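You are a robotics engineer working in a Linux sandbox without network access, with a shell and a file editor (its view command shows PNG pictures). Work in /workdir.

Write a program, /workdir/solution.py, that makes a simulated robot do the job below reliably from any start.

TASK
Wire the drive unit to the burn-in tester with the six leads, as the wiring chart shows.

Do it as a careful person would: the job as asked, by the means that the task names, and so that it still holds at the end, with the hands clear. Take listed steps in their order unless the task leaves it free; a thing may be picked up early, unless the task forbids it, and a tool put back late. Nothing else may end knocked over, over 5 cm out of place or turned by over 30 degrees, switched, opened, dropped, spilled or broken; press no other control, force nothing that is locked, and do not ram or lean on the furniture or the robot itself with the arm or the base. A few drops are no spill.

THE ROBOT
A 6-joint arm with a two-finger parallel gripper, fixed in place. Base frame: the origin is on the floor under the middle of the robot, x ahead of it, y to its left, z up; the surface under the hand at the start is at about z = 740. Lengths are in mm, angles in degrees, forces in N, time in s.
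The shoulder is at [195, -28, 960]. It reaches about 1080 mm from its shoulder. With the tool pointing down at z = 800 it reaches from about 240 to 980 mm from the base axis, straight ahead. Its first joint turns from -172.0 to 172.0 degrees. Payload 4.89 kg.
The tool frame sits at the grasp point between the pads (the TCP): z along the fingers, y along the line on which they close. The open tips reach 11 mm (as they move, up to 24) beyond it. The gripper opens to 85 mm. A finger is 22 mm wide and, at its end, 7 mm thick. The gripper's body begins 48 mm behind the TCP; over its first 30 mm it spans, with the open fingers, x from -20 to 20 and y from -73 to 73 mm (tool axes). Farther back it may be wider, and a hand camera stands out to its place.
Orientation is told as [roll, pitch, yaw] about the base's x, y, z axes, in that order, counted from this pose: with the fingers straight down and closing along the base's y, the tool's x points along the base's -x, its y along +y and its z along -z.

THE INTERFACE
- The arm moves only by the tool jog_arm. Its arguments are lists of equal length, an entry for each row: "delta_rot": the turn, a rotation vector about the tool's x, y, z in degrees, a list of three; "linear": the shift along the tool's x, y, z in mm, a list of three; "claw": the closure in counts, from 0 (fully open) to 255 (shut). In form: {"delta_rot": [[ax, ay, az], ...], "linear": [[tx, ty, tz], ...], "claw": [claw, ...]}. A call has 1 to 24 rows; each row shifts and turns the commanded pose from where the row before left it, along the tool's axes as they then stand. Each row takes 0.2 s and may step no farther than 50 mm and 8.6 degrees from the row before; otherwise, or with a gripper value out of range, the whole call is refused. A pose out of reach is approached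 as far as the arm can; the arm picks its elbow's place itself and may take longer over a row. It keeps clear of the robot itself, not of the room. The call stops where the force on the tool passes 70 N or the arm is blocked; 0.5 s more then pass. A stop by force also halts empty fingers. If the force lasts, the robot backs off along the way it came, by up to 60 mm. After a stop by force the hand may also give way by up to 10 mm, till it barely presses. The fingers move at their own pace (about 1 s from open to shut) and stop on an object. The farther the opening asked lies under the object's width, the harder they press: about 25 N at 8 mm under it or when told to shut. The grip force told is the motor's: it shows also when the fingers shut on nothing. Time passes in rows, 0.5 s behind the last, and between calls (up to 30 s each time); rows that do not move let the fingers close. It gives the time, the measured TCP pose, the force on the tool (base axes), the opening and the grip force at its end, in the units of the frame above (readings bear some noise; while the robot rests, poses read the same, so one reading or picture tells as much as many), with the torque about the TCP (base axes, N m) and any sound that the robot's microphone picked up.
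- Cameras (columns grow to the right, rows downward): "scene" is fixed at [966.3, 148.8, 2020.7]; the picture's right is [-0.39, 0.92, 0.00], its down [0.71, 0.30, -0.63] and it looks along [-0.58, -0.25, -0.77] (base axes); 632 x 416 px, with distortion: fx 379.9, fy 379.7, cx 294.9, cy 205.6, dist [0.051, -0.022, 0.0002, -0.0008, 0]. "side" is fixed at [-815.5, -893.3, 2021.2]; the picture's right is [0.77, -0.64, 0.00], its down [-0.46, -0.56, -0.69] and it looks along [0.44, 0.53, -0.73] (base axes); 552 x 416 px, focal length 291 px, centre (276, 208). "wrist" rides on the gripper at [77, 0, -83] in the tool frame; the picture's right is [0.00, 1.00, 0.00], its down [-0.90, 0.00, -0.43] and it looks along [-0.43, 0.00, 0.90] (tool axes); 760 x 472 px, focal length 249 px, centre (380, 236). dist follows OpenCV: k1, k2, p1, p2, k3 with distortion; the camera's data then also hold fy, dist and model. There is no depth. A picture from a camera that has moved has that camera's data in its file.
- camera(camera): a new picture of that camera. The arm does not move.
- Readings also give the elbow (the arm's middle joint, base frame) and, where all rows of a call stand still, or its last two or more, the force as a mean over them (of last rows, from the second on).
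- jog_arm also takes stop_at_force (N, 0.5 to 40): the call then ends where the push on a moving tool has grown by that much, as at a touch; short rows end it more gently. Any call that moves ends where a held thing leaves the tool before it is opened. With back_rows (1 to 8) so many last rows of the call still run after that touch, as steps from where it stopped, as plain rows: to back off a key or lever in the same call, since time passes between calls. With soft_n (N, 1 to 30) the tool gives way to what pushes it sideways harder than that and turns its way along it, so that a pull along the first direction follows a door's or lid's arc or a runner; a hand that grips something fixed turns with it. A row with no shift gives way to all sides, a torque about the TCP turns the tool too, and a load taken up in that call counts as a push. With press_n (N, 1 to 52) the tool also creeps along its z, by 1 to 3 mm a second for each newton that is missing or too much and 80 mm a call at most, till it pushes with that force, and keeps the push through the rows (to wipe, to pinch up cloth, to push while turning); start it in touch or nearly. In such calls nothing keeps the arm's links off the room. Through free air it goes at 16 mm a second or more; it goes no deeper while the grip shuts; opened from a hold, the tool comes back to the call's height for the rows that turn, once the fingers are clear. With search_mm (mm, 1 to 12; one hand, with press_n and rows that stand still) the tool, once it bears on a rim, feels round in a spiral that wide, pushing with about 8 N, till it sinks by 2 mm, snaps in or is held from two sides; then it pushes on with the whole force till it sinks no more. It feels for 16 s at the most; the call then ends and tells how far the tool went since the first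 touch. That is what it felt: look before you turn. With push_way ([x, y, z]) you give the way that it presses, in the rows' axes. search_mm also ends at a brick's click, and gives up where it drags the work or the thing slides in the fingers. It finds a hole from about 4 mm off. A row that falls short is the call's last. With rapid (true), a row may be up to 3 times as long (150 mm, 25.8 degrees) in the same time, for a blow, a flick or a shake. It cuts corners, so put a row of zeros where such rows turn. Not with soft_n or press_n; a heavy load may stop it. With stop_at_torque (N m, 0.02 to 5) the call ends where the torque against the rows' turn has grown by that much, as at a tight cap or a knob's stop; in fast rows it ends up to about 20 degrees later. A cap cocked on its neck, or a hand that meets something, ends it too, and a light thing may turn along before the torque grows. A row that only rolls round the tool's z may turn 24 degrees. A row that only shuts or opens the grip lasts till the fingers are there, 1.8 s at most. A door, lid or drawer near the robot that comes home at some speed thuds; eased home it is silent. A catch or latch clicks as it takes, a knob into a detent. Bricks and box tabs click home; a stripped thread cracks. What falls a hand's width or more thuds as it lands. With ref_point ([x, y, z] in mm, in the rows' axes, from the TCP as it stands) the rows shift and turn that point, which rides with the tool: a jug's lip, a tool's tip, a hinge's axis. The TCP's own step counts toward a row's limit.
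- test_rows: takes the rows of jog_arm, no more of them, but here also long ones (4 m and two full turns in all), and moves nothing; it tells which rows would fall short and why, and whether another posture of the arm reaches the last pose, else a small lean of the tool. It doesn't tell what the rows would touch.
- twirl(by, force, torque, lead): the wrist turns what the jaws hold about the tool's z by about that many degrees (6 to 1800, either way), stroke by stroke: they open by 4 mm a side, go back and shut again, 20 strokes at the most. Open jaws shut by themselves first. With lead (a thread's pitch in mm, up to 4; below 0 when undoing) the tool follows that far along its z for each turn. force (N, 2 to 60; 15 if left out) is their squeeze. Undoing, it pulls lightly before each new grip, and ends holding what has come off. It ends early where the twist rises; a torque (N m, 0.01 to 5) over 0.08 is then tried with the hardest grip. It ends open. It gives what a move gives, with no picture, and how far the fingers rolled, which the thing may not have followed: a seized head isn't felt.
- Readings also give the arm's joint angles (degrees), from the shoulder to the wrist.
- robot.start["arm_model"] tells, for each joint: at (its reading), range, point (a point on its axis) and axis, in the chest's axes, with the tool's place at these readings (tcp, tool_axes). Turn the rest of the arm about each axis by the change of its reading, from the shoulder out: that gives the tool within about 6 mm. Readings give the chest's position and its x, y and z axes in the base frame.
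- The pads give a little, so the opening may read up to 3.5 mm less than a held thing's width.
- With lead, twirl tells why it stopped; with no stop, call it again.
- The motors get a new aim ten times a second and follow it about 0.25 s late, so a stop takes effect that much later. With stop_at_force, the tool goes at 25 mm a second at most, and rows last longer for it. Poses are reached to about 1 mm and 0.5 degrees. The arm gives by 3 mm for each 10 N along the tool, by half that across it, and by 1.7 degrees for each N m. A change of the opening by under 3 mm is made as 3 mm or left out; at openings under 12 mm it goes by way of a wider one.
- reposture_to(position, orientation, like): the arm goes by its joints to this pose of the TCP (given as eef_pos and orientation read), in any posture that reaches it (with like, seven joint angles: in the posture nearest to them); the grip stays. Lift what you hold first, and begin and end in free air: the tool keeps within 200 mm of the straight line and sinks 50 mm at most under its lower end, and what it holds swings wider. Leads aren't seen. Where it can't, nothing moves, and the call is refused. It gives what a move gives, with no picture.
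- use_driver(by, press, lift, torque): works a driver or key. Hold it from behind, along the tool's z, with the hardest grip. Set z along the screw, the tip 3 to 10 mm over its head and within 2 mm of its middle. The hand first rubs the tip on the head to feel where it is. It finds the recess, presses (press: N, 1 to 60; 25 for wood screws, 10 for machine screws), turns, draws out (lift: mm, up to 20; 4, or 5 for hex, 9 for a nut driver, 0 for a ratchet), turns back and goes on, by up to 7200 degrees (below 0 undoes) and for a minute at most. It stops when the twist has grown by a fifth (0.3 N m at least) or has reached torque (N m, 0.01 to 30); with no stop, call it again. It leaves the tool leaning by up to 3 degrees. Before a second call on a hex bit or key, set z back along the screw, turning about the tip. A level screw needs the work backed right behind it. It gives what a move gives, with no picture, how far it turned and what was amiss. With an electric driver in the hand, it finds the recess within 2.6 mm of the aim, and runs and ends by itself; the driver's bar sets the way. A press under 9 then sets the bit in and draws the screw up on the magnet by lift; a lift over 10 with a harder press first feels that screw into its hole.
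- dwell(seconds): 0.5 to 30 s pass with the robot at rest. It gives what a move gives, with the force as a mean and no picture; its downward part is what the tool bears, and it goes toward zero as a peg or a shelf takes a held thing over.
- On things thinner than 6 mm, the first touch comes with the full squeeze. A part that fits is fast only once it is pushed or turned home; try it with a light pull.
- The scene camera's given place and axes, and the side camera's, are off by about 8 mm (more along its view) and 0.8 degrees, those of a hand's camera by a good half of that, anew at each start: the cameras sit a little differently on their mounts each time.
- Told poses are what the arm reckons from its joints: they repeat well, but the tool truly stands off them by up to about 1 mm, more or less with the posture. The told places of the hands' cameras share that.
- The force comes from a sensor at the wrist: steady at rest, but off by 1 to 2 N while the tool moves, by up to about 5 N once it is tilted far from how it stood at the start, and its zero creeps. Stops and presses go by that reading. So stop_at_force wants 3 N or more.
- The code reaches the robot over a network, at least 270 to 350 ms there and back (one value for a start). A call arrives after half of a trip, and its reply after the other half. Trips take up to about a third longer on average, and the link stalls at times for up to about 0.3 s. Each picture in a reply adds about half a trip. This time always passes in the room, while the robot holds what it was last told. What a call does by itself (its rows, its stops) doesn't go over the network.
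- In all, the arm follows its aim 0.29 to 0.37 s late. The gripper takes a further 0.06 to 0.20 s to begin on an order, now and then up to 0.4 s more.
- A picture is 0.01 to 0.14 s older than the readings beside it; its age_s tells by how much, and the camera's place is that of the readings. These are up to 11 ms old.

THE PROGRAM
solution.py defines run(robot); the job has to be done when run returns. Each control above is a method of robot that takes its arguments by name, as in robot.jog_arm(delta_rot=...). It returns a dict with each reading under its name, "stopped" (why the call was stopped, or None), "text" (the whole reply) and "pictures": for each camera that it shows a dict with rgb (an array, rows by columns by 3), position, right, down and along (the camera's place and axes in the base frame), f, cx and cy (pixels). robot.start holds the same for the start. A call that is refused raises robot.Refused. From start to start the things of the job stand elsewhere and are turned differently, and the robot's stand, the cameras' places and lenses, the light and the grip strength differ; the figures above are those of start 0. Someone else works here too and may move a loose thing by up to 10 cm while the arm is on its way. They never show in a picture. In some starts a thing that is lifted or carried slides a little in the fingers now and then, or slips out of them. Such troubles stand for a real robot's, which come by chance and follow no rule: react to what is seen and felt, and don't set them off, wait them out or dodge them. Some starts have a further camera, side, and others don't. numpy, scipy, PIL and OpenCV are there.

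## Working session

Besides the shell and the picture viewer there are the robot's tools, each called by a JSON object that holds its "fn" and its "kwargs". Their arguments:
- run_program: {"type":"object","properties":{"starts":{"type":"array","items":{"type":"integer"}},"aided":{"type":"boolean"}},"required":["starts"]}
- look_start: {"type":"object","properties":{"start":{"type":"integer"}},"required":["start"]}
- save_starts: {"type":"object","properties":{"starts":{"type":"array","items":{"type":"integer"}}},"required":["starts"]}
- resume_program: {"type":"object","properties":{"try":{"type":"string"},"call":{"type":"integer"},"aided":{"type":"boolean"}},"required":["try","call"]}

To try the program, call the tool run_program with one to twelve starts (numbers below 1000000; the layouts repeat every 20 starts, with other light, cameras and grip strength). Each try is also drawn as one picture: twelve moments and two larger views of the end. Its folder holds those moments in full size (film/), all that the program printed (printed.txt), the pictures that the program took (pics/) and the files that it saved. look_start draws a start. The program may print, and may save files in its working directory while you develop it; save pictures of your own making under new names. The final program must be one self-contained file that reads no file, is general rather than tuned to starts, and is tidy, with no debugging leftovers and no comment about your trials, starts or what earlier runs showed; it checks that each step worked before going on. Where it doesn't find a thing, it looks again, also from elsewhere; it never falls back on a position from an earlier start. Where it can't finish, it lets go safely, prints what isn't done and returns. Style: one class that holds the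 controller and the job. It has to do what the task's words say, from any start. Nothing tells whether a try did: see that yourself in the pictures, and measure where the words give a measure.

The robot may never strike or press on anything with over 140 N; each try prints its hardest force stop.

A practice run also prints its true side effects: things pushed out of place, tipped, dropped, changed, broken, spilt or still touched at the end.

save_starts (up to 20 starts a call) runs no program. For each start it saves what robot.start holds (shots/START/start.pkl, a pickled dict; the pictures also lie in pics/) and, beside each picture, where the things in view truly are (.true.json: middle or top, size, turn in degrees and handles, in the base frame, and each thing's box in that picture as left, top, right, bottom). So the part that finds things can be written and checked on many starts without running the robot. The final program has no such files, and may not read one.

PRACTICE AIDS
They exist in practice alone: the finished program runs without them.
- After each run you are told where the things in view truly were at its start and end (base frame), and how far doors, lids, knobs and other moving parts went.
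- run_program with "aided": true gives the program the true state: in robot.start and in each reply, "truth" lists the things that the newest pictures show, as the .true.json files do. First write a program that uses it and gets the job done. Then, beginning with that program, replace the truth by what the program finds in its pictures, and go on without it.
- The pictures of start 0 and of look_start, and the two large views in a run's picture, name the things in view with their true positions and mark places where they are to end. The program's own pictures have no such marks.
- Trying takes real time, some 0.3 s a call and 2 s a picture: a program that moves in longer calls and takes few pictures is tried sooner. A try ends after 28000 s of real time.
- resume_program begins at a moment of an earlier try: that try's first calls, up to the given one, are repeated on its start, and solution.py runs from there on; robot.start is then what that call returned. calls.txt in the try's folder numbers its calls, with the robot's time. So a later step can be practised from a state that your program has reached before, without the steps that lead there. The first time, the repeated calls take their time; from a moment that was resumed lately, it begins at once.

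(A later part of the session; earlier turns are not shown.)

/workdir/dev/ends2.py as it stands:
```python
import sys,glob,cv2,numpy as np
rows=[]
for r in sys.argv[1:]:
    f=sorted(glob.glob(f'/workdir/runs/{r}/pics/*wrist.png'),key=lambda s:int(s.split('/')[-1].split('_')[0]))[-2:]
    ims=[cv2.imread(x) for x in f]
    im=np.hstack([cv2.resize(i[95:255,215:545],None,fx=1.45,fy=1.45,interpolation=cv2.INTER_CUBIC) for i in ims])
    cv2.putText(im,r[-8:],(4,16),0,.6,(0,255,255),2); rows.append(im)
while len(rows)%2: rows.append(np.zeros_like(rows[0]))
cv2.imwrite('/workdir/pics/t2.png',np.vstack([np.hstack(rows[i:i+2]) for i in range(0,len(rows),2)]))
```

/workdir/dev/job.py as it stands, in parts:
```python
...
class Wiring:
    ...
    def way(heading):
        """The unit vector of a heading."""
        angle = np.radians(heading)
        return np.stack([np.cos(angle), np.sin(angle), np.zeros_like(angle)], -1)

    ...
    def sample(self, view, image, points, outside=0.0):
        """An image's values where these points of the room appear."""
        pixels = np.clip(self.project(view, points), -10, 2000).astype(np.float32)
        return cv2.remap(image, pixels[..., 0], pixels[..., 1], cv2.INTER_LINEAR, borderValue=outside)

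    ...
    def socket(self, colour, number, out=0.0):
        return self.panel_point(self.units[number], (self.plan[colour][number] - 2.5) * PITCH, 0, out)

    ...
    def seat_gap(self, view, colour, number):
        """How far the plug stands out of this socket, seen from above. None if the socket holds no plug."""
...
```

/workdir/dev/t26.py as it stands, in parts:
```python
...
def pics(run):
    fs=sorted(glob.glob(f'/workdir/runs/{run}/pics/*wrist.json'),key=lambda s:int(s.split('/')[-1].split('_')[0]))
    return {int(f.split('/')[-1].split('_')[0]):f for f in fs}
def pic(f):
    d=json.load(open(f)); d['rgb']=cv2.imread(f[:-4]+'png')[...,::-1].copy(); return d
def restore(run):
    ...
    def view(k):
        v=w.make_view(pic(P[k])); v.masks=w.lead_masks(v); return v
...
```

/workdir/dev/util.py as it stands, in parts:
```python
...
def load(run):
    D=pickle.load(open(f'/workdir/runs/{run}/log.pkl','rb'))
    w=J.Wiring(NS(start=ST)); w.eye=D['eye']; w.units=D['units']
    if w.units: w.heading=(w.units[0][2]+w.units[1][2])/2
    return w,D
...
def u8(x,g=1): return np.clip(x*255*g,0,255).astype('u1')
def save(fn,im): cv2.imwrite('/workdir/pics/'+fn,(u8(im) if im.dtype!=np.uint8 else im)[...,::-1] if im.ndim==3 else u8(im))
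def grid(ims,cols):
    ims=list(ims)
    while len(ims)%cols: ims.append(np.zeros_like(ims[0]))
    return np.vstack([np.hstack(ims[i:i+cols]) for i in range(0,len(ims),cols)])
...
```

{"fn": "run_program", "kwargs": {"starts": [505,506,507,508,509,510,511,512,513,514]}}

```text
start 505: the program ran to its end; ended at 1026 s after 476 calls; force stops 0; side effects: none; picture: runs/040_start505/film.png
truly, at the start (base frame, mm): red test lead middle [231.0, -450.0, 742.0]; red test plug middle [361.0, -502.0, 746.0], turned -121.0 degrees; red test plug middle [338.0, -540.0, 746.0], turned -121.0 degrees; black test lead middle [547.0, -218.0, 742.0]; black test plug middle [680.0, -268.0, 746.0], turned -121.0 degrees; black test plug middle [655.0, -302.0, 746.0], turned -119.0 degrees; white test lead middle [156.0, -480.0, 742.0]; white test plug middle [266.0, -563.0, 745.0], turned -136.0 degrees; white test plug middle [235.0, -594.0, 745.0], turned -136.0 degrees; yellow test lead middle [500.0, -230.0, 744.0]; yellow test plug middle [600.0, -324.0, 746.0], turned -138.0 degrees; yellow test plug middle [580.0, -345.0, 746.0], turned -139.0 degrees; blue test lead middle [223.0, -551.0, 743.0]; blue test plug middle [337.0, -629.0, 746.0], turned -137.0 degrees; blue test plug middle [305.0, -659.0, 746.0], turned -137.0 degrees; green test lead middle [318.0, -389.0, 742.0]
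truly, at the end (base frame, mm): red test lead middle [453.0, -427.0, 760.0]; red test plug middle [643.0, -381.0, 780.0], turned -135.0 degrees; red test plug middle [412.0, -612.0, 780.0], turned -135.0 degrees; black test lead middle [444.0, -413.0, 756.0]; black test plug middle [617.0, -407.0, 780.0], turned -135.0 degrees; black test plug middle [438.0, -586.0, 780.0], turned -135.0 degrees; white test lead middle [402.0, -499.0, 769.0]; white test plug middle [591.0, -431.0, 780.0], turned -135.0 degrees; white test plug middle [335.0, -687.0, 780.0], turned -135.0 degrees; yellow test lead middle [380.0, -529.0, 770.0]; yellow test plug middle [566.0, -457.0, 780.0], turned -135.0 degrees; yellow test plug middle [310.0, -713.0, 780.0], turned -135.0 degrees; blue test lead middle [372.0, -477.0, 758.0]; blue test plug middle [541.0, -483.0, 780.0], turned -135.0 degrees; blue test plug middle [387.0, -637.0, 780.0], turned -135.0 degrees; green test lead middle [353.0, -496.0, 756.0]
All six leads are wired as the chart shows.

start 506: the program ran to its end; ended at 958 s after 438 calls; force stops 0; side effects: none; picture: runs/040_start506/film.png
truly, at the start (base frame, mm): red test lead middle [474.0, -384.0, 742.0]; red test plug middle [545.0, -500.0, 746.0], turned -152.0 degrees; red test plug middle [506.0, -523.0, 746.0], turned -160.0 degrees; black test lead middle [678.0, -194.0, 742.0]; black test plug middle [759.0, -307.0, 746.0], turned -154.0 degrees; black test plug middle [719.0, -327.0, 746.0], turned -154.0 degrees; white test lead middle [256.0, -544.0, 742.0]; white test plug middle [371.0, -621.0, 745.0], turned -133.0 degrees; white test plug middle [341.0, -654.0, 745.0], turned -133.0 degrees; yellow test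 lead middle [638.0, -300.0, 742.0]; yellow test plug middle [750.0, -384.0, 746.0], turned -136.0 degrees; yellow test plug middle [719.0, -415.0, 746.0], turned -136.0 degrees; blue test lead middle [361.0, -499.0, 742.0]; blue test plug middle [462.0, -596.0, 746.0], turned -143.0 degrees; blue test plug middle [427.0, -622.0, 746.0], turned -143.0 degrees; green test lead middle [564.0, -361.0, 742.0]
truly, at the end (base frame, mm): red test lead middle [627.0, -467.0, 759.0]; red test plug middle [819.0, -417.0, 780.0], turned -134.0 degrees; red test plug middle [589.0, -647.0, 780.0], turned -135.0 degrees; black test lead middle [619.0, -448.0, 760.0]; black test plug middle [794.0, -442.0, 780.0], turned -135.0 degrees; black test plug middle [614.0, -622.0, 780.0], turned -135.0 degrees; white test lead middle [577.0, -532.0, 771.0]; white test plug middle [768.0, -467.0, 780.0], turned -135.0 degrees; white test plug middle [512.0, -723.0, 780.0], turned -135.0 degrees; yellow test lead middle [562.0, -568.0, 765.0]; yellow test plug middle [743.0, -493.0, 780.0], turned -135.0 degrees; yellow test plug middle [487.0, -749.0, 780.0], turned -135.0 degrees; blue test lead middle [553.0, -506.0, 760.0]; blue test plug middle [718.0, -518.0, 780.0], turned -135.0 degrees; blue test plug middle [563.0, -673.0, 780.0], turned -135.0 degrees; green test lead middle [546.0, -537.0, 758.0]
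All six leads are wired as the chart shows.

start 507: the program ran to its end; ended at 744 s after 336 calls; force stops 0; side effects: none; picture: runs/040_start507/film.png
truly, at the start (base frame, mm): red test lead middle [327.0, -387.0, 745.0]; red test plug middle [463.0, -415.0, 746.0], turned -112.0 degrees; red test plug middle [448.0, -458.0, 746.0], turned -114.0 degrees; black test lead middle [604.0, -131.0, 742.0]; black test plug middle [706.0, -226.0, 746.0], turned -142.0 degrees; black test plug middle [671.0, -253.0, 746.0], turned -142.0 degrees; white test lead middle [143.0, -550.0, 742.0]; white test plug middle [280.0, -574.0, 745.0], turned -109.0 degrees; white test plug middle [265.0, -615.0, 745.0], turned -109.0 degrees; yellow test lead middle [477.0, -228.0, 742.0]; yellow test plug middle [606.0, -283.0, 746.0], turned -122.0 degrees; yellow test plug middle [582.0, -320.0, 746.0], turned -122.0 degrees; blue test lead middle [289.0, -427.0, 742.0]; blue test plug middle [375.0, -548.0, 746.0], turned -153.0 degrees; blue test plug middle [328.0, -552.0, 746.0], turned -149.0 degrees; green test lead middle [443.0, -344.0, 742.0]
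truly, at the end (base frame, mm): red test lead middle [520.0, -365.0, 760.0]; red test plug middle [713.0, -310.0, 780.0], turned -135.0 degrees; red test plug middle [483.0, -541.0, 780.0], turned -135.0 degrees; black test lead middle [513.0, -342.0, 761.0]; black test plug middle [688.0, -336.0, 780.0], turned -135.0 degrees; black test plug middle [508.0, -515.0, 780.0], turned -135.0 degrees; white test lead middle [471.0, -426.0, 771.0]; white test plug middle [662.0, -361.0, 780.0], turned -135.0 degrees; white test plug middle [406.0, -617.0, 780.0], turned -135.0 degrees; yellow test lead middle [444.0, -451.0, 768.0]; yellow test plug middle [637.0, -387.0, 780.0], turned -134.0 degrees; yellow test plug middle [381.0, -643.0, 780.0], turned -135.0 degrees; blue test lead middle [448.0, -399.0, 758.0]; blue test plug middle [612.0, -412.0, 780.0], turned -135.0 degrees; blue test plug middle [457.0, -566.0, 780.0], turned -135.0 degrees; green test lead middle [440.0, -427.0, 758.0]
All six leads are wired as the chart shows.

start 508: the program ran to its end; ended at 1334 s after 585 calls; force stops 0; side effects: none; picture: runs/040_start508/film.png
truly, at the start (base frame, mm): red test lead middle [442.0, -392.0, 743.0]; red test plug middle [523.0, -501.0, 746.0], turned -148.0 degrees; red test plug middle [491.0, -525.0, 746.0], turned -152.0 degrees; black test lead middle [775.0, -247.0, 742.0]; black test plug middle [904.0, -299.0, 746.0], turned -121.0 degrees; black test plug middle [881.0, -337.0, 746.0], turned -121.0 degrees; white test lead middle [286.0, -558.0, 742.0]; white test plug middle [401.0, -635.0, 745.0], turned -133.0 degrees; white test plug middle [371.0, -667.0, 745.0], turned -133.0 degrees; yellow test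 lead middle [535.0, -344.0, 743.0]; yellow test plug middle [671.0, -388.0, 746.0], turned -115.0 degrees; yellow test plug middle [645.0, -424.0, 746.0], turned -118.0 degrees; blue test lead middle [350.0, -378.0, 742.0]; blue test plug middle [416.0, -501.0, 746.0], turned -160.0 degrees; blue test plug middle [375.0, -516.0, 746.0], turned -160.0 degrees; green test lead middle [490.0, -374.0, 743.0]
truly, at the end (base frame, mm): red test lead middle [623.0, -429.0, 780.0]; red test plug middle [784.0, -381.0, 780.0], turned 45.0 degrees; red test plug middle [554.0, -612.0, 780.0], turned 45.0 degrees; black test lead middle [616.0, -439.0, 761.0]; black test plug middle [759.0, -407.0, 780.0], turned -135.0 degrees; black test plug middle [579.0, -586.0, 780.0], turned -135.0 degrees; white test lead middle [542.0, -495.0, 770.0]; white test plug middle [732.0, -431.0, 780.0], turned -135.0 degrees; white test plug middle [476.0, -687.0, 780.0], turned -135.0 degrees; yellow test lead middle [524.0, -530.0, 771.0]; yellow test plug middle [708.0, -458.0, 780.0], turned 46.0 degrees; yellow test plug middle [452.0, -713.0, 780.0], turned 45.0 degrees; blue test lead middle [510.0, -487.0, 761.0]; blue test plug middle [682.0, -483.0, 780.0], turned -135.0 degrees; blue test plug middle [528.0, -637.0, 780.0], turned -135.0 degrees; green test lead middle [535.0, -511.0, 770.0]
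All six leads are wired as the chart shows.

start 509: the program ran to its end; ended at 2336 s after 1050 calls; force stops 0; side effects: none; picture: runs/040_start509/film.png
truly, at the start (base frame, mm): red test lead middle [315.0, -382.0, 742.0]; red test plug middle [421.0, -473.0, 746.0], turned -140.0 degrees; red test plug middle [387.0, -502.0, 746.0], turned -140.0 degrees; black test lead middle [580.0, -266.0, 742.0]; black test plug middle [692.0, -349.0, 746.0], turned -135.0 degrees; black test plug middle [661.0, -380.0, 746.0], turned -135.0 degrees; white test lead middle [157.0, -528.0, 744.0]; white test plug middle [226.0, -656.0, 745.0], turned -157.0 degrees; white test plug middle [174.0, -659.0, 745.0], turned -156.0 degrees; yellow test lead middle [445.0, -339.0, 744.0]; yellow test plug middle [561.0, -413.0, 746.0], turned -133.0 degrees; yellow test plug middle [530.0, -452.0, 746.0], turned -139.0 degrees; blue test lead middle [178.0, -513.0, 744.0]; blue test plug middle [311.0, -569.0, 746.0], turned -117.0 degrees; blue test plug middle [284.0, -594.0, 746.0], turned -119.0 degrees; green test lead middle [474.0, -384.0, 744.0]
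truly, at the end (base frame, mm): red test lead middle [493.0, -463.0, 760.0]; red test plug middle [678.0, -417.0, 780.0], turned -134.0 degrees; red test plug middle [447.0, -647.0, 780.0], turned -135.0 degrees; black test lead middle [486.0, -444.0, 757.0]; black test plug middle [653.0, -442.0, 780.0], turned -135.0 degrees; black test plug middle [473.0, -621.0, 780.0], turned -135.0 degrees; white test lead middle [429.0, -544.0, 770.0]; white test plug middle [626.0, -467.0, 780.0], turned -132.0 degrees; white test plug middle [370.0, -722.0, 780.0], turned -136.0 degrees; yellow test lead middle [414.0, -570.0, 766.0]; yellow test plug middle [601.0, -493.0, 780.0], turned 46.0 degrees; yellow test plug middle [346.0, -749.0, 780.0], turned 45.0 degrees; blue test lead middle [483.0, -549.0, 783.0]; blue test plug middle [422.0, -673.0, 780.0], turned 45.0 degrees; blue test plug middle [576.0, -518.0, 780.0], turned -135.0 degrees; green test lead middle [385.0, -536.0, 758.0]
All six leads are wired as the chart shows.

start 510: the program ran to its end; ended at 849 s after 378 calls; force stops 0; side effects: none; picture: runs/040_start510/film.png
truly, at the start (base frame, mm): red test lead middle [276.0, -302.0, 743.0]; red test plug middle [384.0, -390.0, 746.0], turned -138.0 degrees; red test plug middle [353.0, -418.0, 746.0], turned -137.0 degrees; black test lead middle [595.0, -154.0, 742.0]; black test plug middle [666.0, -274.0, 746.0], turned -158.0 degrees; black test plug middle [625.0, -290.0, 746.0], turned -158.0 degrees; white test lead middle [70.0, -554.0, 744.0]; white test plug middle [182.0, -641.0, 745.0], turned -132.0 degrees; white test plug middle [150.0, -662.0, 745.0], turned -135.0 degrees; yellow test lead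 middle [483.0, -224.0, 742.0]; yellow test plug middle [534.0, -354.0, 746.0], turned -168.0 degrees; yellow test plug middle [491.0, -363.0, 746.0], turned -168.0 degrees; blue test lead middle [133.0, -549.0, 742.0]; blue test plug middle [270.0, -563.0, 746.0], turned -109.0 degrees; blue test plug middle [262.0, -604.0, 746.0], turned -108.0 degrees; green test lead middle [310.0, -408.0, 742.0]
truly, at the end (base frame, mm): red test lead middle [420.0, -391.0, 758.0]; red test plug middle [607.0, -346.0, 780.0], turned -135.0 degrees; red test plug middle [377.0, -576.0, 780.0], turned -135.0 degrees; black test lead middle [407.0, -378.0, 759.0]; black test plug middle [582.0, -371.0, 780.0], turned -135.0 degrees; black test plug middle [402.0, -551.0, 780.0], turned -135.0 degrees; white test lead middle [366.0, -462.0, 768.0]; white test plug middle [556.0, -396.0, 780.0], turned -135.0 degrees; white test plug middle [300.0, -652.0, 780.0], turned -135.0 degrees; yellow test lead middle [339.0, -487.0, 763.0]; yellow test plug middle [531.0, -422.0, 780.0], turned -135.0 degrees; yellow test plug middle [275.0, -678.0, 780.0], turned -135.0 degrees; blue test lead middle [339.0, -439.0, 762.0]; blue test plug middle [506.0, -448.0, 780.0], turned -135.0 degrees; blue test plug middle [351.0, -602.0, 780.0], turned -135.0 degrees; green test lead middle [317.0, -462.0, 755.0]
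All six leads are wired as the chart shows.

start 511: the program ran to its end; ended at 736 s after 337 calls; force stops 0; side effects: none; picture: runs/040_start511/film.png
truly, at the start (base frame, mm): red test lead middle [439.0, -276.0, 750.0]; red test plug middle [538.0, -362.0, 746.0], turned -141.0 degrees; red test plug middle [504.0, -391.0, 746.0], turned -140.0 degrees; black test lead middle [608.0, -54.0, 742.0]; black test plug middle [668.0, -180.0, 746.0], turned -146.0 degrees; white test lead middle [189.0, -358.0, 742.0]; white test plug middle [225.0, -492.0, 745.0], turned -174.0 degrees; white test plug middle [181.0, -496.0, 745.0], turned -174.0 degrees; yellow test lead middle [427.0, -235.0, 742.0]; yellow test plug middle [561.0, -252.0, 746.0], turned -112.0 degrees; yellow test plug middle [556.0, -295.0, 746.0], turned -111.0 degrees; blue test lead middle [278.0, -316.0, 742.0]; blue test plug middle [348.0, -437.0, 746.0], turned -159.0 degrees; blue test plug middle [307.0, -452.0, 746.0], turned -159.0 degrees; green test lead middle [373.0, -246.0, 744.0]; green test plug middle [492.0, -319.0, 746.0], turned -129.0 degrees
truly, at the end (base frame, mm): red test lead middle [488.0, -334.0, 761.0]; red test plug middle [678.0, -275.0, 780.0], turned -134.0 degrees; red test plug middle [448.0, -506.0, 780.0], turned -135.0 degrees; black test lead middle [477.0, -307.0, 759.0]; black test plug middle [652.0, -301.0, 780.0], turned -135.0 degrees; black test plug middle [473.0, -480.0, 780.0], turned -135.0 degrees; white test lead middle [435.0, -391.0, 775.0]; white test plug middle [626.0, -325.0, 780.0], turned -135.0 degrees; white test plug middle [370.0, -581.0, 780.0], turned -135.0 degrees; yellow test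 lead middle [420.0, -418.0, 767.0]; yellow test plug middle [602.0, -351.0, 780.0], turned -136.0 degrees; yellow test plug middle [346.0, -607.0, 780.0], turned -136.0 degrees; blue test lead middle [409.0, -367.0, 763.0]; blue test plug middle [576.0, -377.0, 780.0], turned -135.0 degrees; blue test plug middle [422.0, -531.0, 780.0], turned -135.0 degrees; green test lead middle [381.0, -399.0, 754.0]
All six leads are wired as the chart shows.

start 512: the program ran to its end; ended at 1306 s after 583 calls; force stops 0; side effects: none; picture: runs/040_start512/film.png
truly, at the start (base frame, mm): red test lead middle [286.0, -366.0, 744.0]; red test plug middle [337.0, -504.0, 746.0], turned -172.0 degrees; red test plug middle [275.0, -500.0, 746.0], turned -168.0 degrees; black test lead middle [475.0, -150.0, 742.0]; black test plug middle [557.0, -263.0, 746.0], turned -153.0 degrees; black test plug middle [518.0, -283.0, 746.0], turned -153.0 degrees; white test lead middle [106.0, -579.0, 743.0]; white test plug middle [165.0, -705.0, 745.0], turned -163.0 degrees; white test plug middle [122.0, -715.0, 745.0], turned -164.0 degrees; yellow test lead middle [386.0, -237.0, 742.0]; yellow test plug middle [484.0, -336.0, 746.0], turned -144.0 degrees; yellow test plug middle [449.0, -362.0, 746.0], turned -144.0 degrees; blue test lead middle [62.0, -500.0, 743.0]; blue test plug middle [200.0, -516.0, 746.0], turned -113.0 degrees; blue test plug middle [189.0, -559.0, 746.0], turned -103.0 degrees; green test lead middle [243.0, -364.0, 743.0]
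truly, at the end (base frame, mm): red test lead middle [386.0, -425.0, 759.0]; red test plug middle [572.0, -381.0, 780.0], turned -135.0 degrees; red test plug middle [342.0, -612.0, 780.0], turned -135.0 degrees; black test lead middle [371.0, -414.0, 758.0]; black test plug middle [546.0, -407.0, 780.0], turned -135.0 degrees; black test plug middle [367.0, -586.0, 780.0], turned -135.0 degrees; white test lead middle [329.0, -499.0, 763.0]; white test plug middle [520.0, -432.0, 780.0], turned -134.0 degrees; white test plug middle [264.0, -687.0, 780.0], turned -136.0 degrees; yellow test lead middle [301.0, -523.0, 767.0]; yellow test plug middle [496.0, -458.0, 780.0], turned -135.0 degrees; yellow test plug middle [240.0, -713.0, 780.0], turned -135.0 degrees; blue test lead middle [311.0, -519.0, 765.0]; blue test plug middle [470.0, -483.0, 780.0], turned -135.0 degrees; blue test plug middle [316.0, -637.0, 780.0], turned -135.0 degrees; green test lead middle [286.0, -493.0, 754.0]
All six leads are wired as the chart shows.

start 513: the program ran to its end; ended at 1973 s after 914 calls; force stops 0; side effects: none; picture: runs/040_start513/film.png
truly, at the start (base frame, mm): red test lead middle [333.0, -384.0, 742.0]; red test plug middle [436.0, -479.0, 746.0], turned -142.0 degrees; red test plug middle [401.0, -506.0, 746.0], turned -142.0 degrees; black test lead middle [660.0, -161.0, 742.0]; black test plug middle [776.0, -238.0, 746.0], turned -133.0 degrees; black test plug middle [746.0, -270.0, 746.0], turned -133.0 degrees; white test lead middle [176.0, -448.0, 745.0]; white test plug middle [239.0, -570.0, 746.0], turned -157.0 degrees; white test plug middle [198.0, -585.0, 746.0], turned -167.0 degrees; yellow test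 lead middle [535.0, -239.0, 742.0]; yellow test plug middle [640.0, -331.0, 746.0], turned -140.0 degrees; yellow test plug middle [606.0, -359.0, 746.0], turned -140.0 degrees; blue test lead middle [234.0, -496.0, 743.0]; blue test plug middle [352.0, -572.0, 746.0], turned -134.0 degrees; blue test plug middle [322.0, -604.0, 746.0], turned -131.0 degrees; green test lead middle [410.0, -304.0, 742.0]
truly, at the end (base frame, mm): red test lead middle [492.0, -392.0, 757.0]; red test plug middle [678.0, -346.0, 780.0], turned -135.0 degrees; red test plug middle [448.0, -576.0, 780.0], turned -135.0 degrees; black test lead middle [477.0, -377.0, 761.0]; black test plug middle [653.0, -371.0, 780.0], turned -135.0 degrees; black test plug middle [473.0, -551.0, 780.0], turned -135.0 degrees; white test lead middle [434.0, -465.0, 762.0]; white test plug middle [626.0, -396.0, 779.0], turned -135.0 degrees; white test plug middle [370.0, -651.0, 780.0], turned -138.0 degrees; yellow test lead middle [411.0, -483.0, 761.0]; yellow test plug middle [602.0, -422.0, 780.0], turned -135.0 degrees; yellow test plug middle [346.0, -678.0, 780.0], turned -135.0 degrees; blue test lead middle [424.0, -427.0, 760.0]; blue test plug middle [576.0, -447.0, 780.0], turned -135.0 degrees; blue test plug middle [422.0, -602.0, 780.0], turned -135.0 degrees; green test lead middle [394.0, -458.0, 753.0]
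All six leads are wired as the chart shows.

start 514: the program ran to its end; ended at 3429 s after 1560 calls; force stops 0; side effects: none; picture: runs/040_start514/film.png
truly, at the start (base frame, mm): red test lead middle [242.0, -486.0, 745.0]; red test plug middle [379.0, -508.0, 746.0], turned -110.0 degrees; red test plug middle [367.0, -550.0, 746.0], turned -108.0 degrees; black test lead middle [411.0, -224.0, 742.0]; black test plug middle [528.0, -300.0, 746.0], turned -130.0 degrees; black test plug middle [496.0, -334.0, 746.0], turned -129.0 degrees; white test lead middle [154.0, -474.0, 743.0]; white test plug middle [222.0, -599.0, 745.0], turned -161.0 degrees; white test plug middle [179.0, -608.0, 745.0], turned -162.0 degrees; yellow test lead middle [485.0, -256.0, 744.0]; yellow test plug middle [616.0, -281.0, 746.0], turned -119.0 degrees; yellow test plug middle [601.0, -353.0, 746.0], turned -121.0 degrees; blue test lead middle [248.0, -493.0, 744.0]; blue test plug middle [334.0, -605.0, 746.0], turned -150.0 degrees; blue test plug middle [294.0, -623.0, 746.0], turned -151.0 degrees; green test lead middle [356.0, -320.0, 742.0]
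truly, at the end (base frame, mm): red test lead middle [469.0, -456.0, 775.0]; red test plug middle [412.0, -611.0, 780.0], turned 54.0 degrees; red test plug middle [642.0, -381.0, 780.0], turned 46.0 degrees; black test lead middle [463.0, -416.0, 766.0]; black test plug middle [617.0, -407.0, 780.0], turned -135.0 degrees; black test plug middle [437.0, -586.0, 780.0], turned -135.0 degrees; white test lead middle [421.0, -525.0, 772.0]; white test plug middle [591.0, -431.0, 780.0], turned -133.0 degrees; white test plug middle [335.0, -687.0, 780.0], turned -135.0 degrees; yellow test lead middle [401.0, -519.0, 776.0]; yellow test plug middle [566.0, -458.0, 780.0], turned -136.0 degrees; yellow test plug middle [310.0, -713.0, 780.0], turned -137.0 degrees; blue test lead middle [439.0, -466.0, 769.0]; blue test plug middle [541.0, -483.0, 780.0], turned -135.0 degrees; blue test plug middle [387.0, -637.0, 780.0], turned -135.0 degrees; green test lead middle [410.0, -494.0, 773.0]
All six leads are wired as the chart shows.
```

```bash
cd /workdir/dev; cp ../solution.py final_040.py; cmp ../solution.py ../runs/040_start505/solution.py && echo same; python3 ends2.py 040_start50{5..9} 040_start51{0..4}; grep -nE "open\(|import |self\.note|# dev|truth" ../solution.py; cat ../runs/040_start514/printed.txt; grep -il "thud" ../runs/040_*/*.txt
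```

```text
same
9:import itertools
10:from collections import Counter, namedtuple
11:from types import SimpleNamespace
13:import cv2
14:import numpy as np
15:from scipy.optimize import least_squares
16:from scipy.spatial.distance import cdist
17:from scipy.spatial.transform import Rotation
All six leads are wired as the chart shows.
```

View /workdir/pics/t2.png

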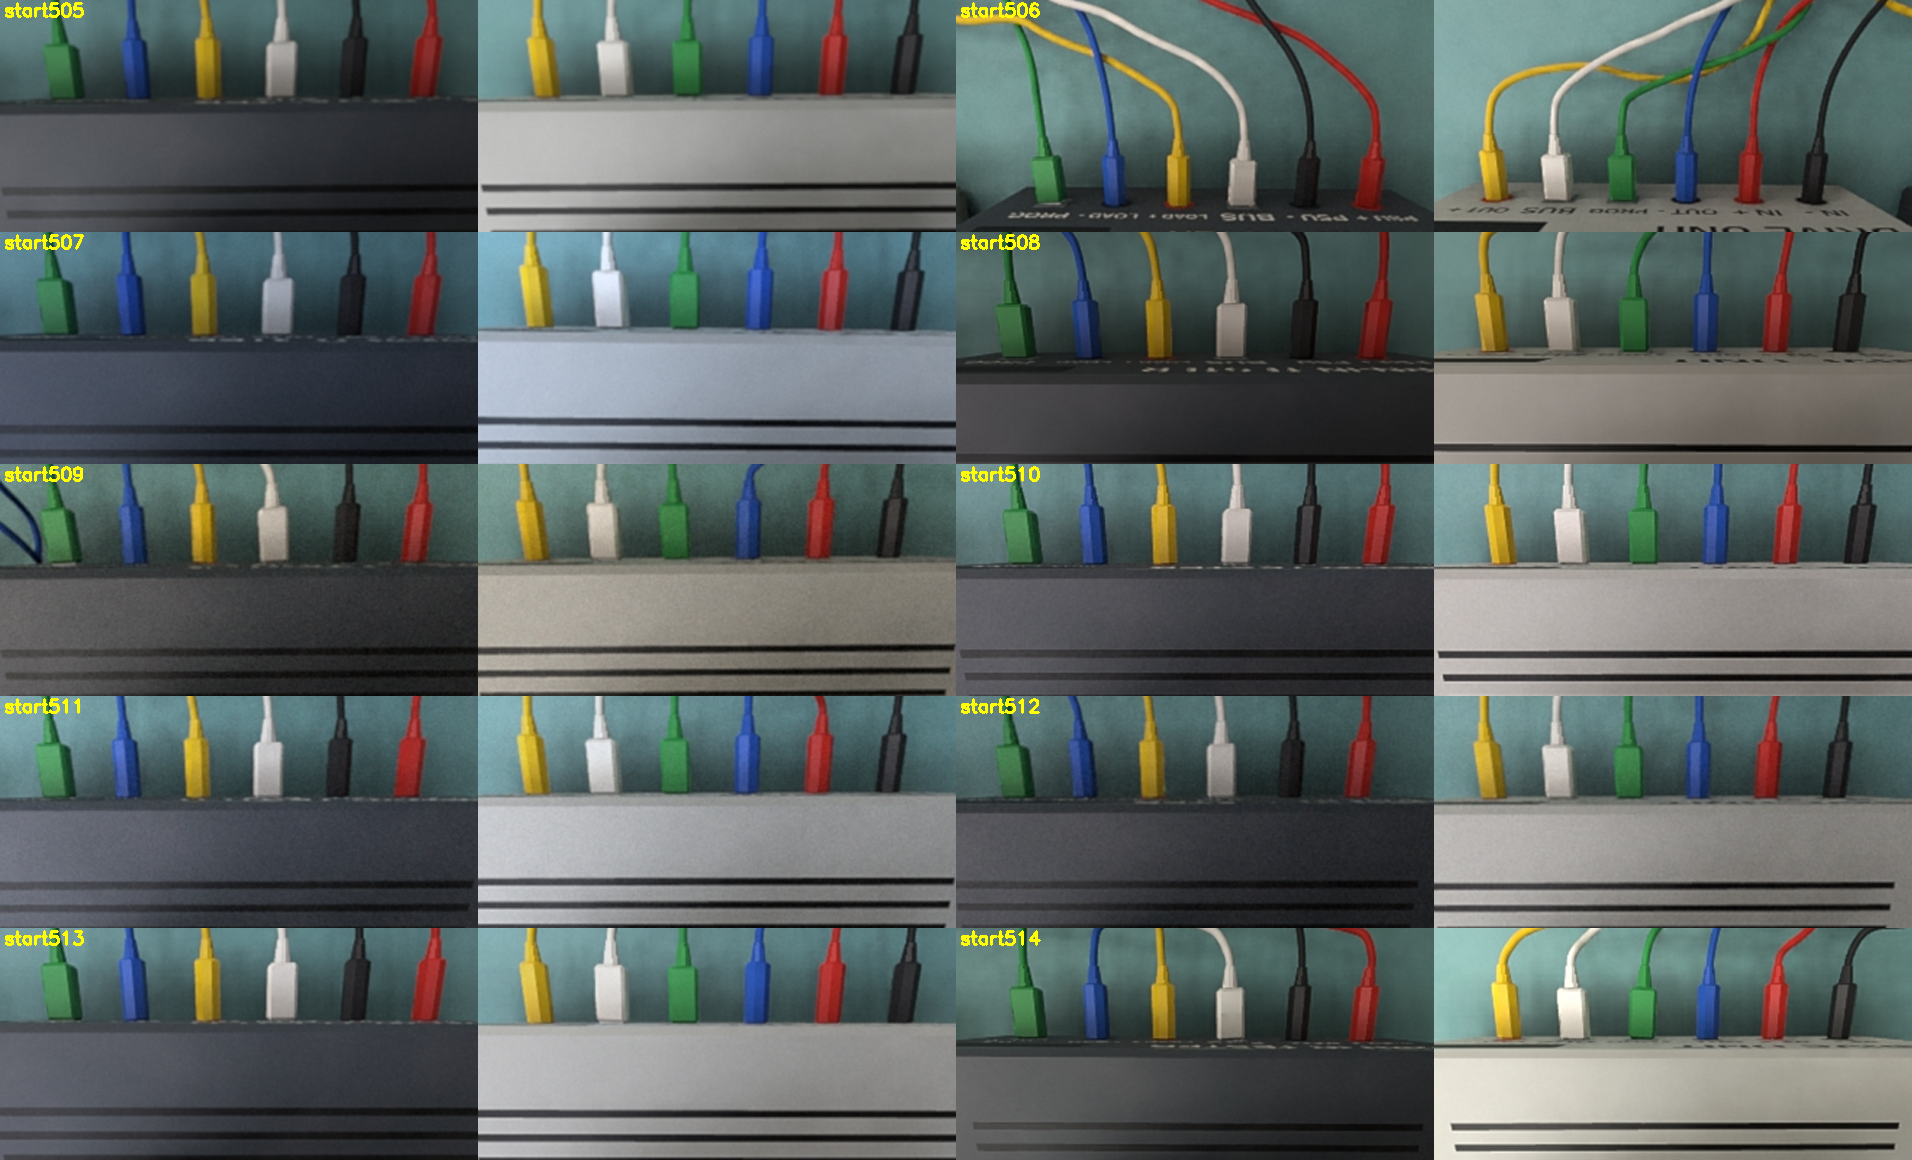

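View /workdir/runs/040_start514/film.png

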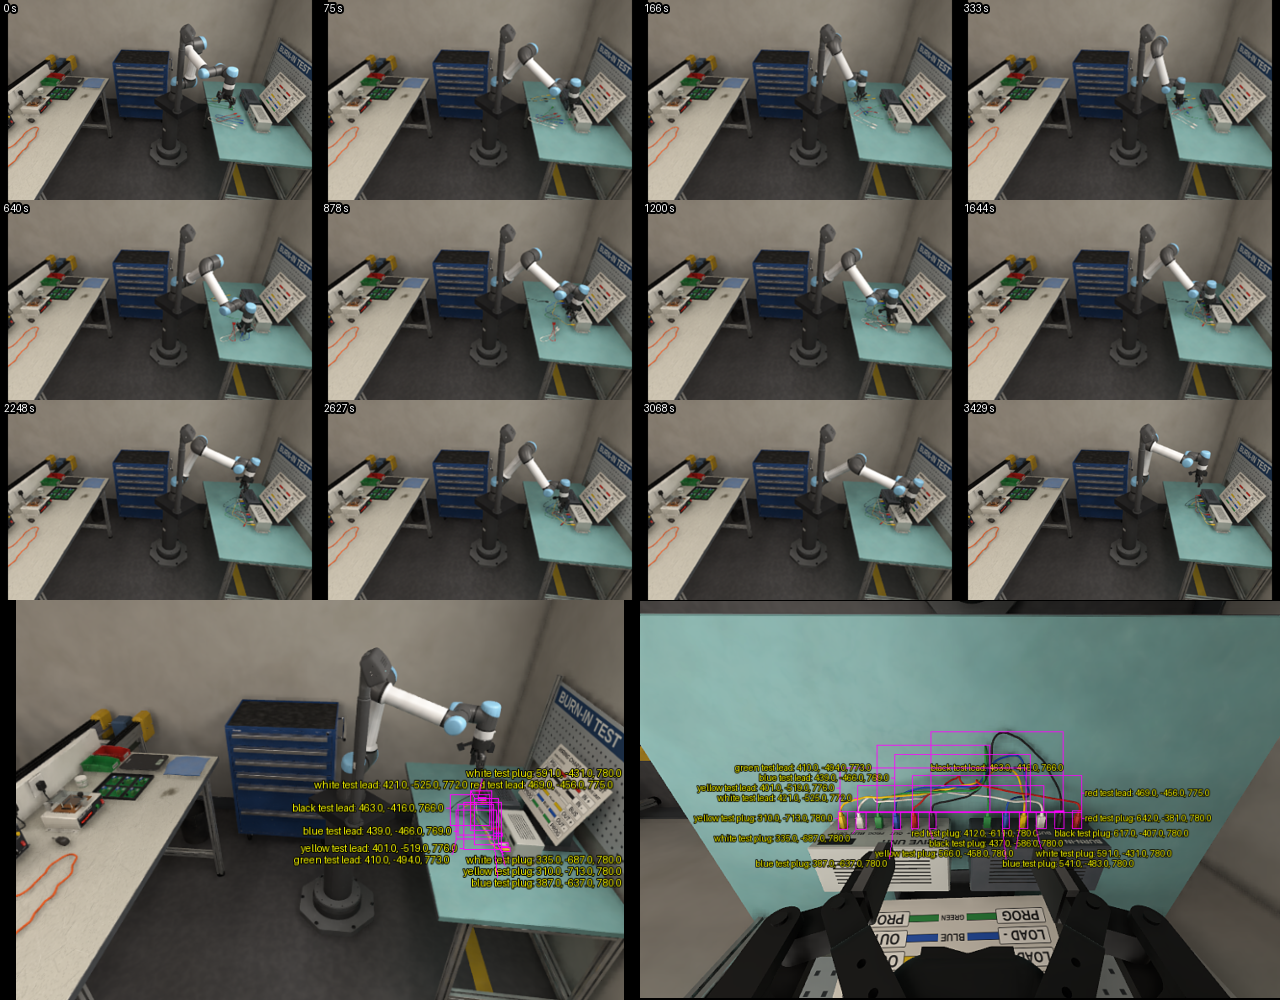

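```bash
cd /workdir/dev; cat > t28.py <<'E'
from t26 import *
from multiprocessing import Pool
def one(s):
    run=f'040_start{s}'; P=pics(run)
    try: w,view,ks=restore(run)
    except Exception as e: return f'{s} restore failed {e!r}'
    state={0:{},1:{}}; ev=[]; last={}; n_insp=0; proud=0; crops={}
    for k in ks[7:]:
        pos=np.array(json.load(open(P[k]))['position'])
        if abs(pos[2]-975)>4: continue
        n=int(np.argmin([np.linalg.norm(pos[:2]-u[:2]) for u in w.units]))
        v=view(k); g={c:w.seat_gap(v,c,n) for c in w.plan}; g={c:x for c,x in g.items() if x is not None}
        home=np.clip(np.median(list(g.values()) or 0),.25,1.75); g={c:round(float(x-home),2) for c,x in g.items()}
        for c,x in state[n].items():
            if x<1 and c not in g: ev.append((k,c,n,'gone'))
            elif x<=.8 and g[c]>.8: ev.append((k,c,n,g[c]))
        state[n]=g; n_insp+=1
        O,L=np.meshgrid(np.arange(-6,46,.2),np.arange(-14,14,.2))
        crops[n]=[u8(w.sample(v,v.rgb,w.socket(c,n,O)+L[...,None]*w.way(w.units[n][2]+90))) for c in ('green','white')]
    cv2.imwrite(f'/tmp/c{s}.png',np.hstack(crops[0]+crops[1])[...,::-1])
    return f'{s} inspections {n_insp}\n  end {state}\n  events {ev}'
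with Pool(4) as p:
    for r in p.map(one,range(505,515)): print(r)
cv2.imwrite('/workdir/pics/t1.png',np.vstack([cv2.imread(f'/tmp/c{s}.png') for s in (505,506,509,513,514) if glob.glob(f'/tmp/c{s}.png')]))
E
timeout 400 python3 t28.py
```

```text
505 inspections 20
  end {0: {'red': 0.05, 'yellow': 0.05, 'green': -0.7, 'blue': -0.2, 'black': -0.05, 'white': 0.3}, 1: {'red': -0.25, 'yellow': 0.0, 'green': 0.0, 'blue': 0.0, 'black': 0.15, 'white': 0.0}}
  events [(444, 'red', 0, 0.85)]
506 inspections 16
  end {0: {'red': -0.12, 'yellow': 0.12, 'green': 0.12, 'blue': -0.38, 'black': -0.23, 'white': 0.12}, 1: {'red': 0.38, 'yellow': 0.12, 'green': -0.12, 'blue': 0.12, 'black': -0.22, 'white': -0.38}}
  events []
507 inspections 6
  end {0: {'red': -1.0, 'yellow': -0.75, 'green': -1.25, 'blue': -1.0, 'black': -1.1, 'white': -0.5}, 1: {'red': -0.5, 'yellow': 0.0, 'green': -0.5, 'blue': -0.5, 'black': -0.35, 'white': 0.0}}
  events []
508 inspections 30
  end {0: {'red': 0.17, 'yellow': 0.17, 'green': -0.57, 'blue': -0.33, 'black': -0.17, 'white': 0.17}, 1: {'red': 0.12, 'yellow': -0.12, 'green': -0.12, 'blue': 0.12, 'black': -0.22, 'white': 0.12}}
  events [(210, 'green', 1, 0.93)]
509 inspections 74
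  end {0: {'red': -0.12, 'yellow': 0.38, 'green': 0.12, 'blue': -0.12, 'black': -0.22, 'white': 0.62}, 1: {'red': -0.25, 'yellow': 0.0, 'green': 0.0, 'blue': 0.0, 'black': -0.1, 'white': 0.5}}
  events [(473, 'white', 1, 2.25), (505, 'white', 0, 2.5), (658, 'white', 0, 5.25), (671, 'white', 1, 1.25), (723, 'white', 0, 'gone'), (787, 'white', 0, 'gone'), (874, 'white', 0, 'gone'), (1045, 'white', 0, 1.0), (1079, 'blue', 1, 1.0)]
510 inspections 10
  end {0: {'red': 0.0, 'yellow': 0.0, 'green': -0.5, 'blue': -0.25, 'black': 0.15, 'white': 0.0}, 1: {'red': -0.32, 'yellow': 0.18, 'green': -0.07, 'blue': 0.18, 'black': 0.08, 'white': -0.07}}
  events []
511 inspections 6
  end {0: {'red': 0.0, 'yellow': -0.25, 'green': -0.75, 'blue': -0.5, 'black': -0.1, 'white': 0.25}, 1: {'red': -0.2, 'yellow': 0.05, 'green': 0.05, 'blue': -0.2, 'black': -0.05, 'white': 0.05}}
  events []
512 inspections 32
  end {0: {'red': -0.07, 'yellow': -0.07, 'green': -0.57, 'blue': 0.68, 'black': 0.08, 'white': 0.68}, 1: {'red': 0.0, 'yellow': 0.0, 'green': -0.25, 'blue': 0.0, 'black': 0.15, 'white': 0.25}}
  events [(446, 'green', 1, 1.43)]
513 inspections 65
  end {0: {'red': 0.12, 'yellow': -0.12, 'green': -0.62, 'blue': 0.12, 'black': -0.22, 'white': 0.38}, 1: {'red': 0.0, 'yellow': -0.75, 'green': -0.25, 'blue': -0.25, 'black': -0.35, 'white': 0.5}}
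  events [(269, 'green', 1, 1.0), (328, 'green', 1, 1.25), (451, 'green', 1, 1.5)]
514 inspections 137
  end {0: {'red': -0.12, 'yellow': 0.12, 'green': -0.38, 'blue': -0.12, 'black': 0.28, 'white': 0.62}, 1: {'red': 0.38, 'yellow': 0.12, 'green': -0.12, 'blue': -0.38, 'black': 0.27, 'white': -0.62}}
  events [(672, 'white', 0, 1.5), (685, 'white', 1, 1.0), (739, 'white', 1, 2.75), (811, 'white', 0, 3.38), (844, 'white', 1, 2.0), (1195, 'white', 1, 1.55), (1206, 'blue', 1, 1.05), (1266, 'red', 1, 1.3), (1297, 'white', 0, 0.85), (1331, 'white', 1, 1.88)]
```

View /workdir/pics/t1.png

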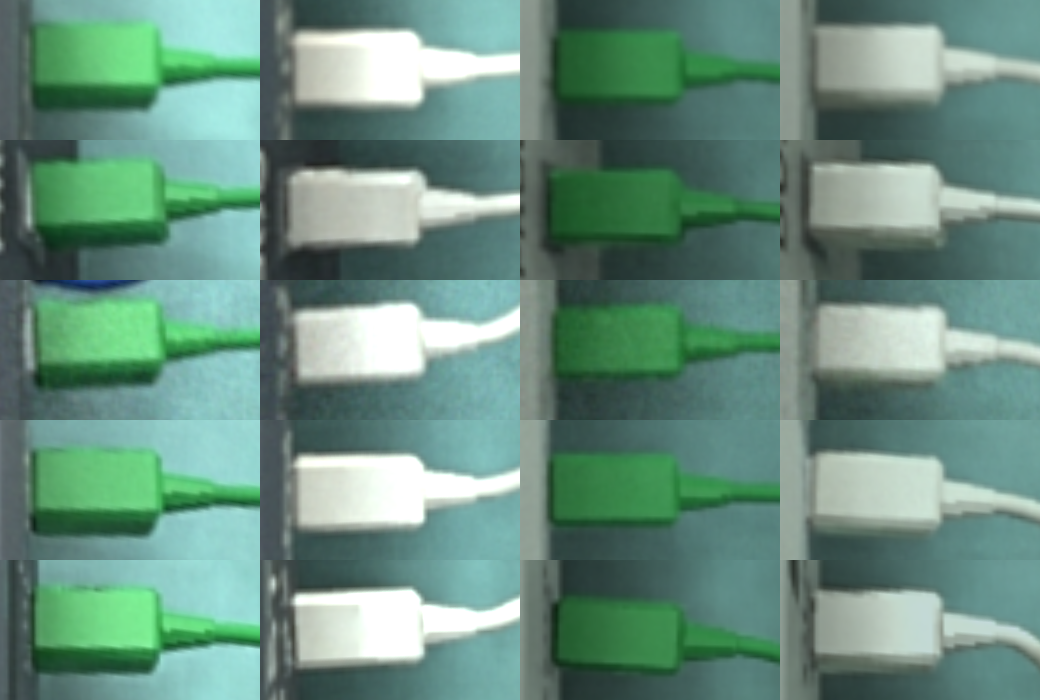

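```bash
cd /workdir/dev; python3 - <<'E'
from t26 import *
P=pics('040_start509')
save('t1.png',grid([cv2.resize(pic(P[k])['rgb'][90:270,230:530],None,fx=2,fy=2) for k in (723,787,874)],3))
E
cmp /workdir/solution.py final_040.py && echo final
```

```text
final
```

View /workdir/pics/t1.png

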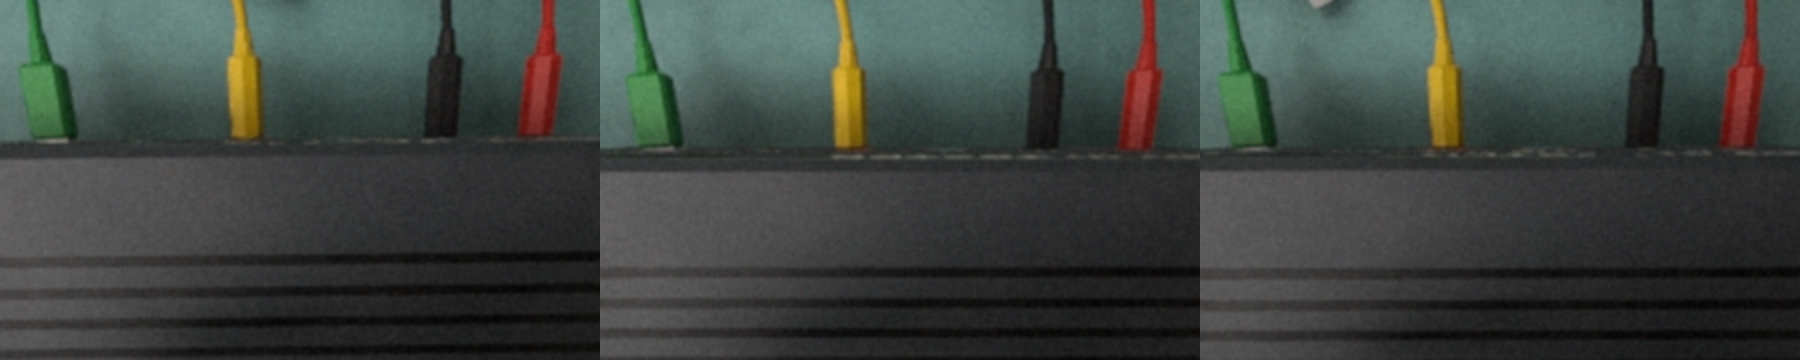

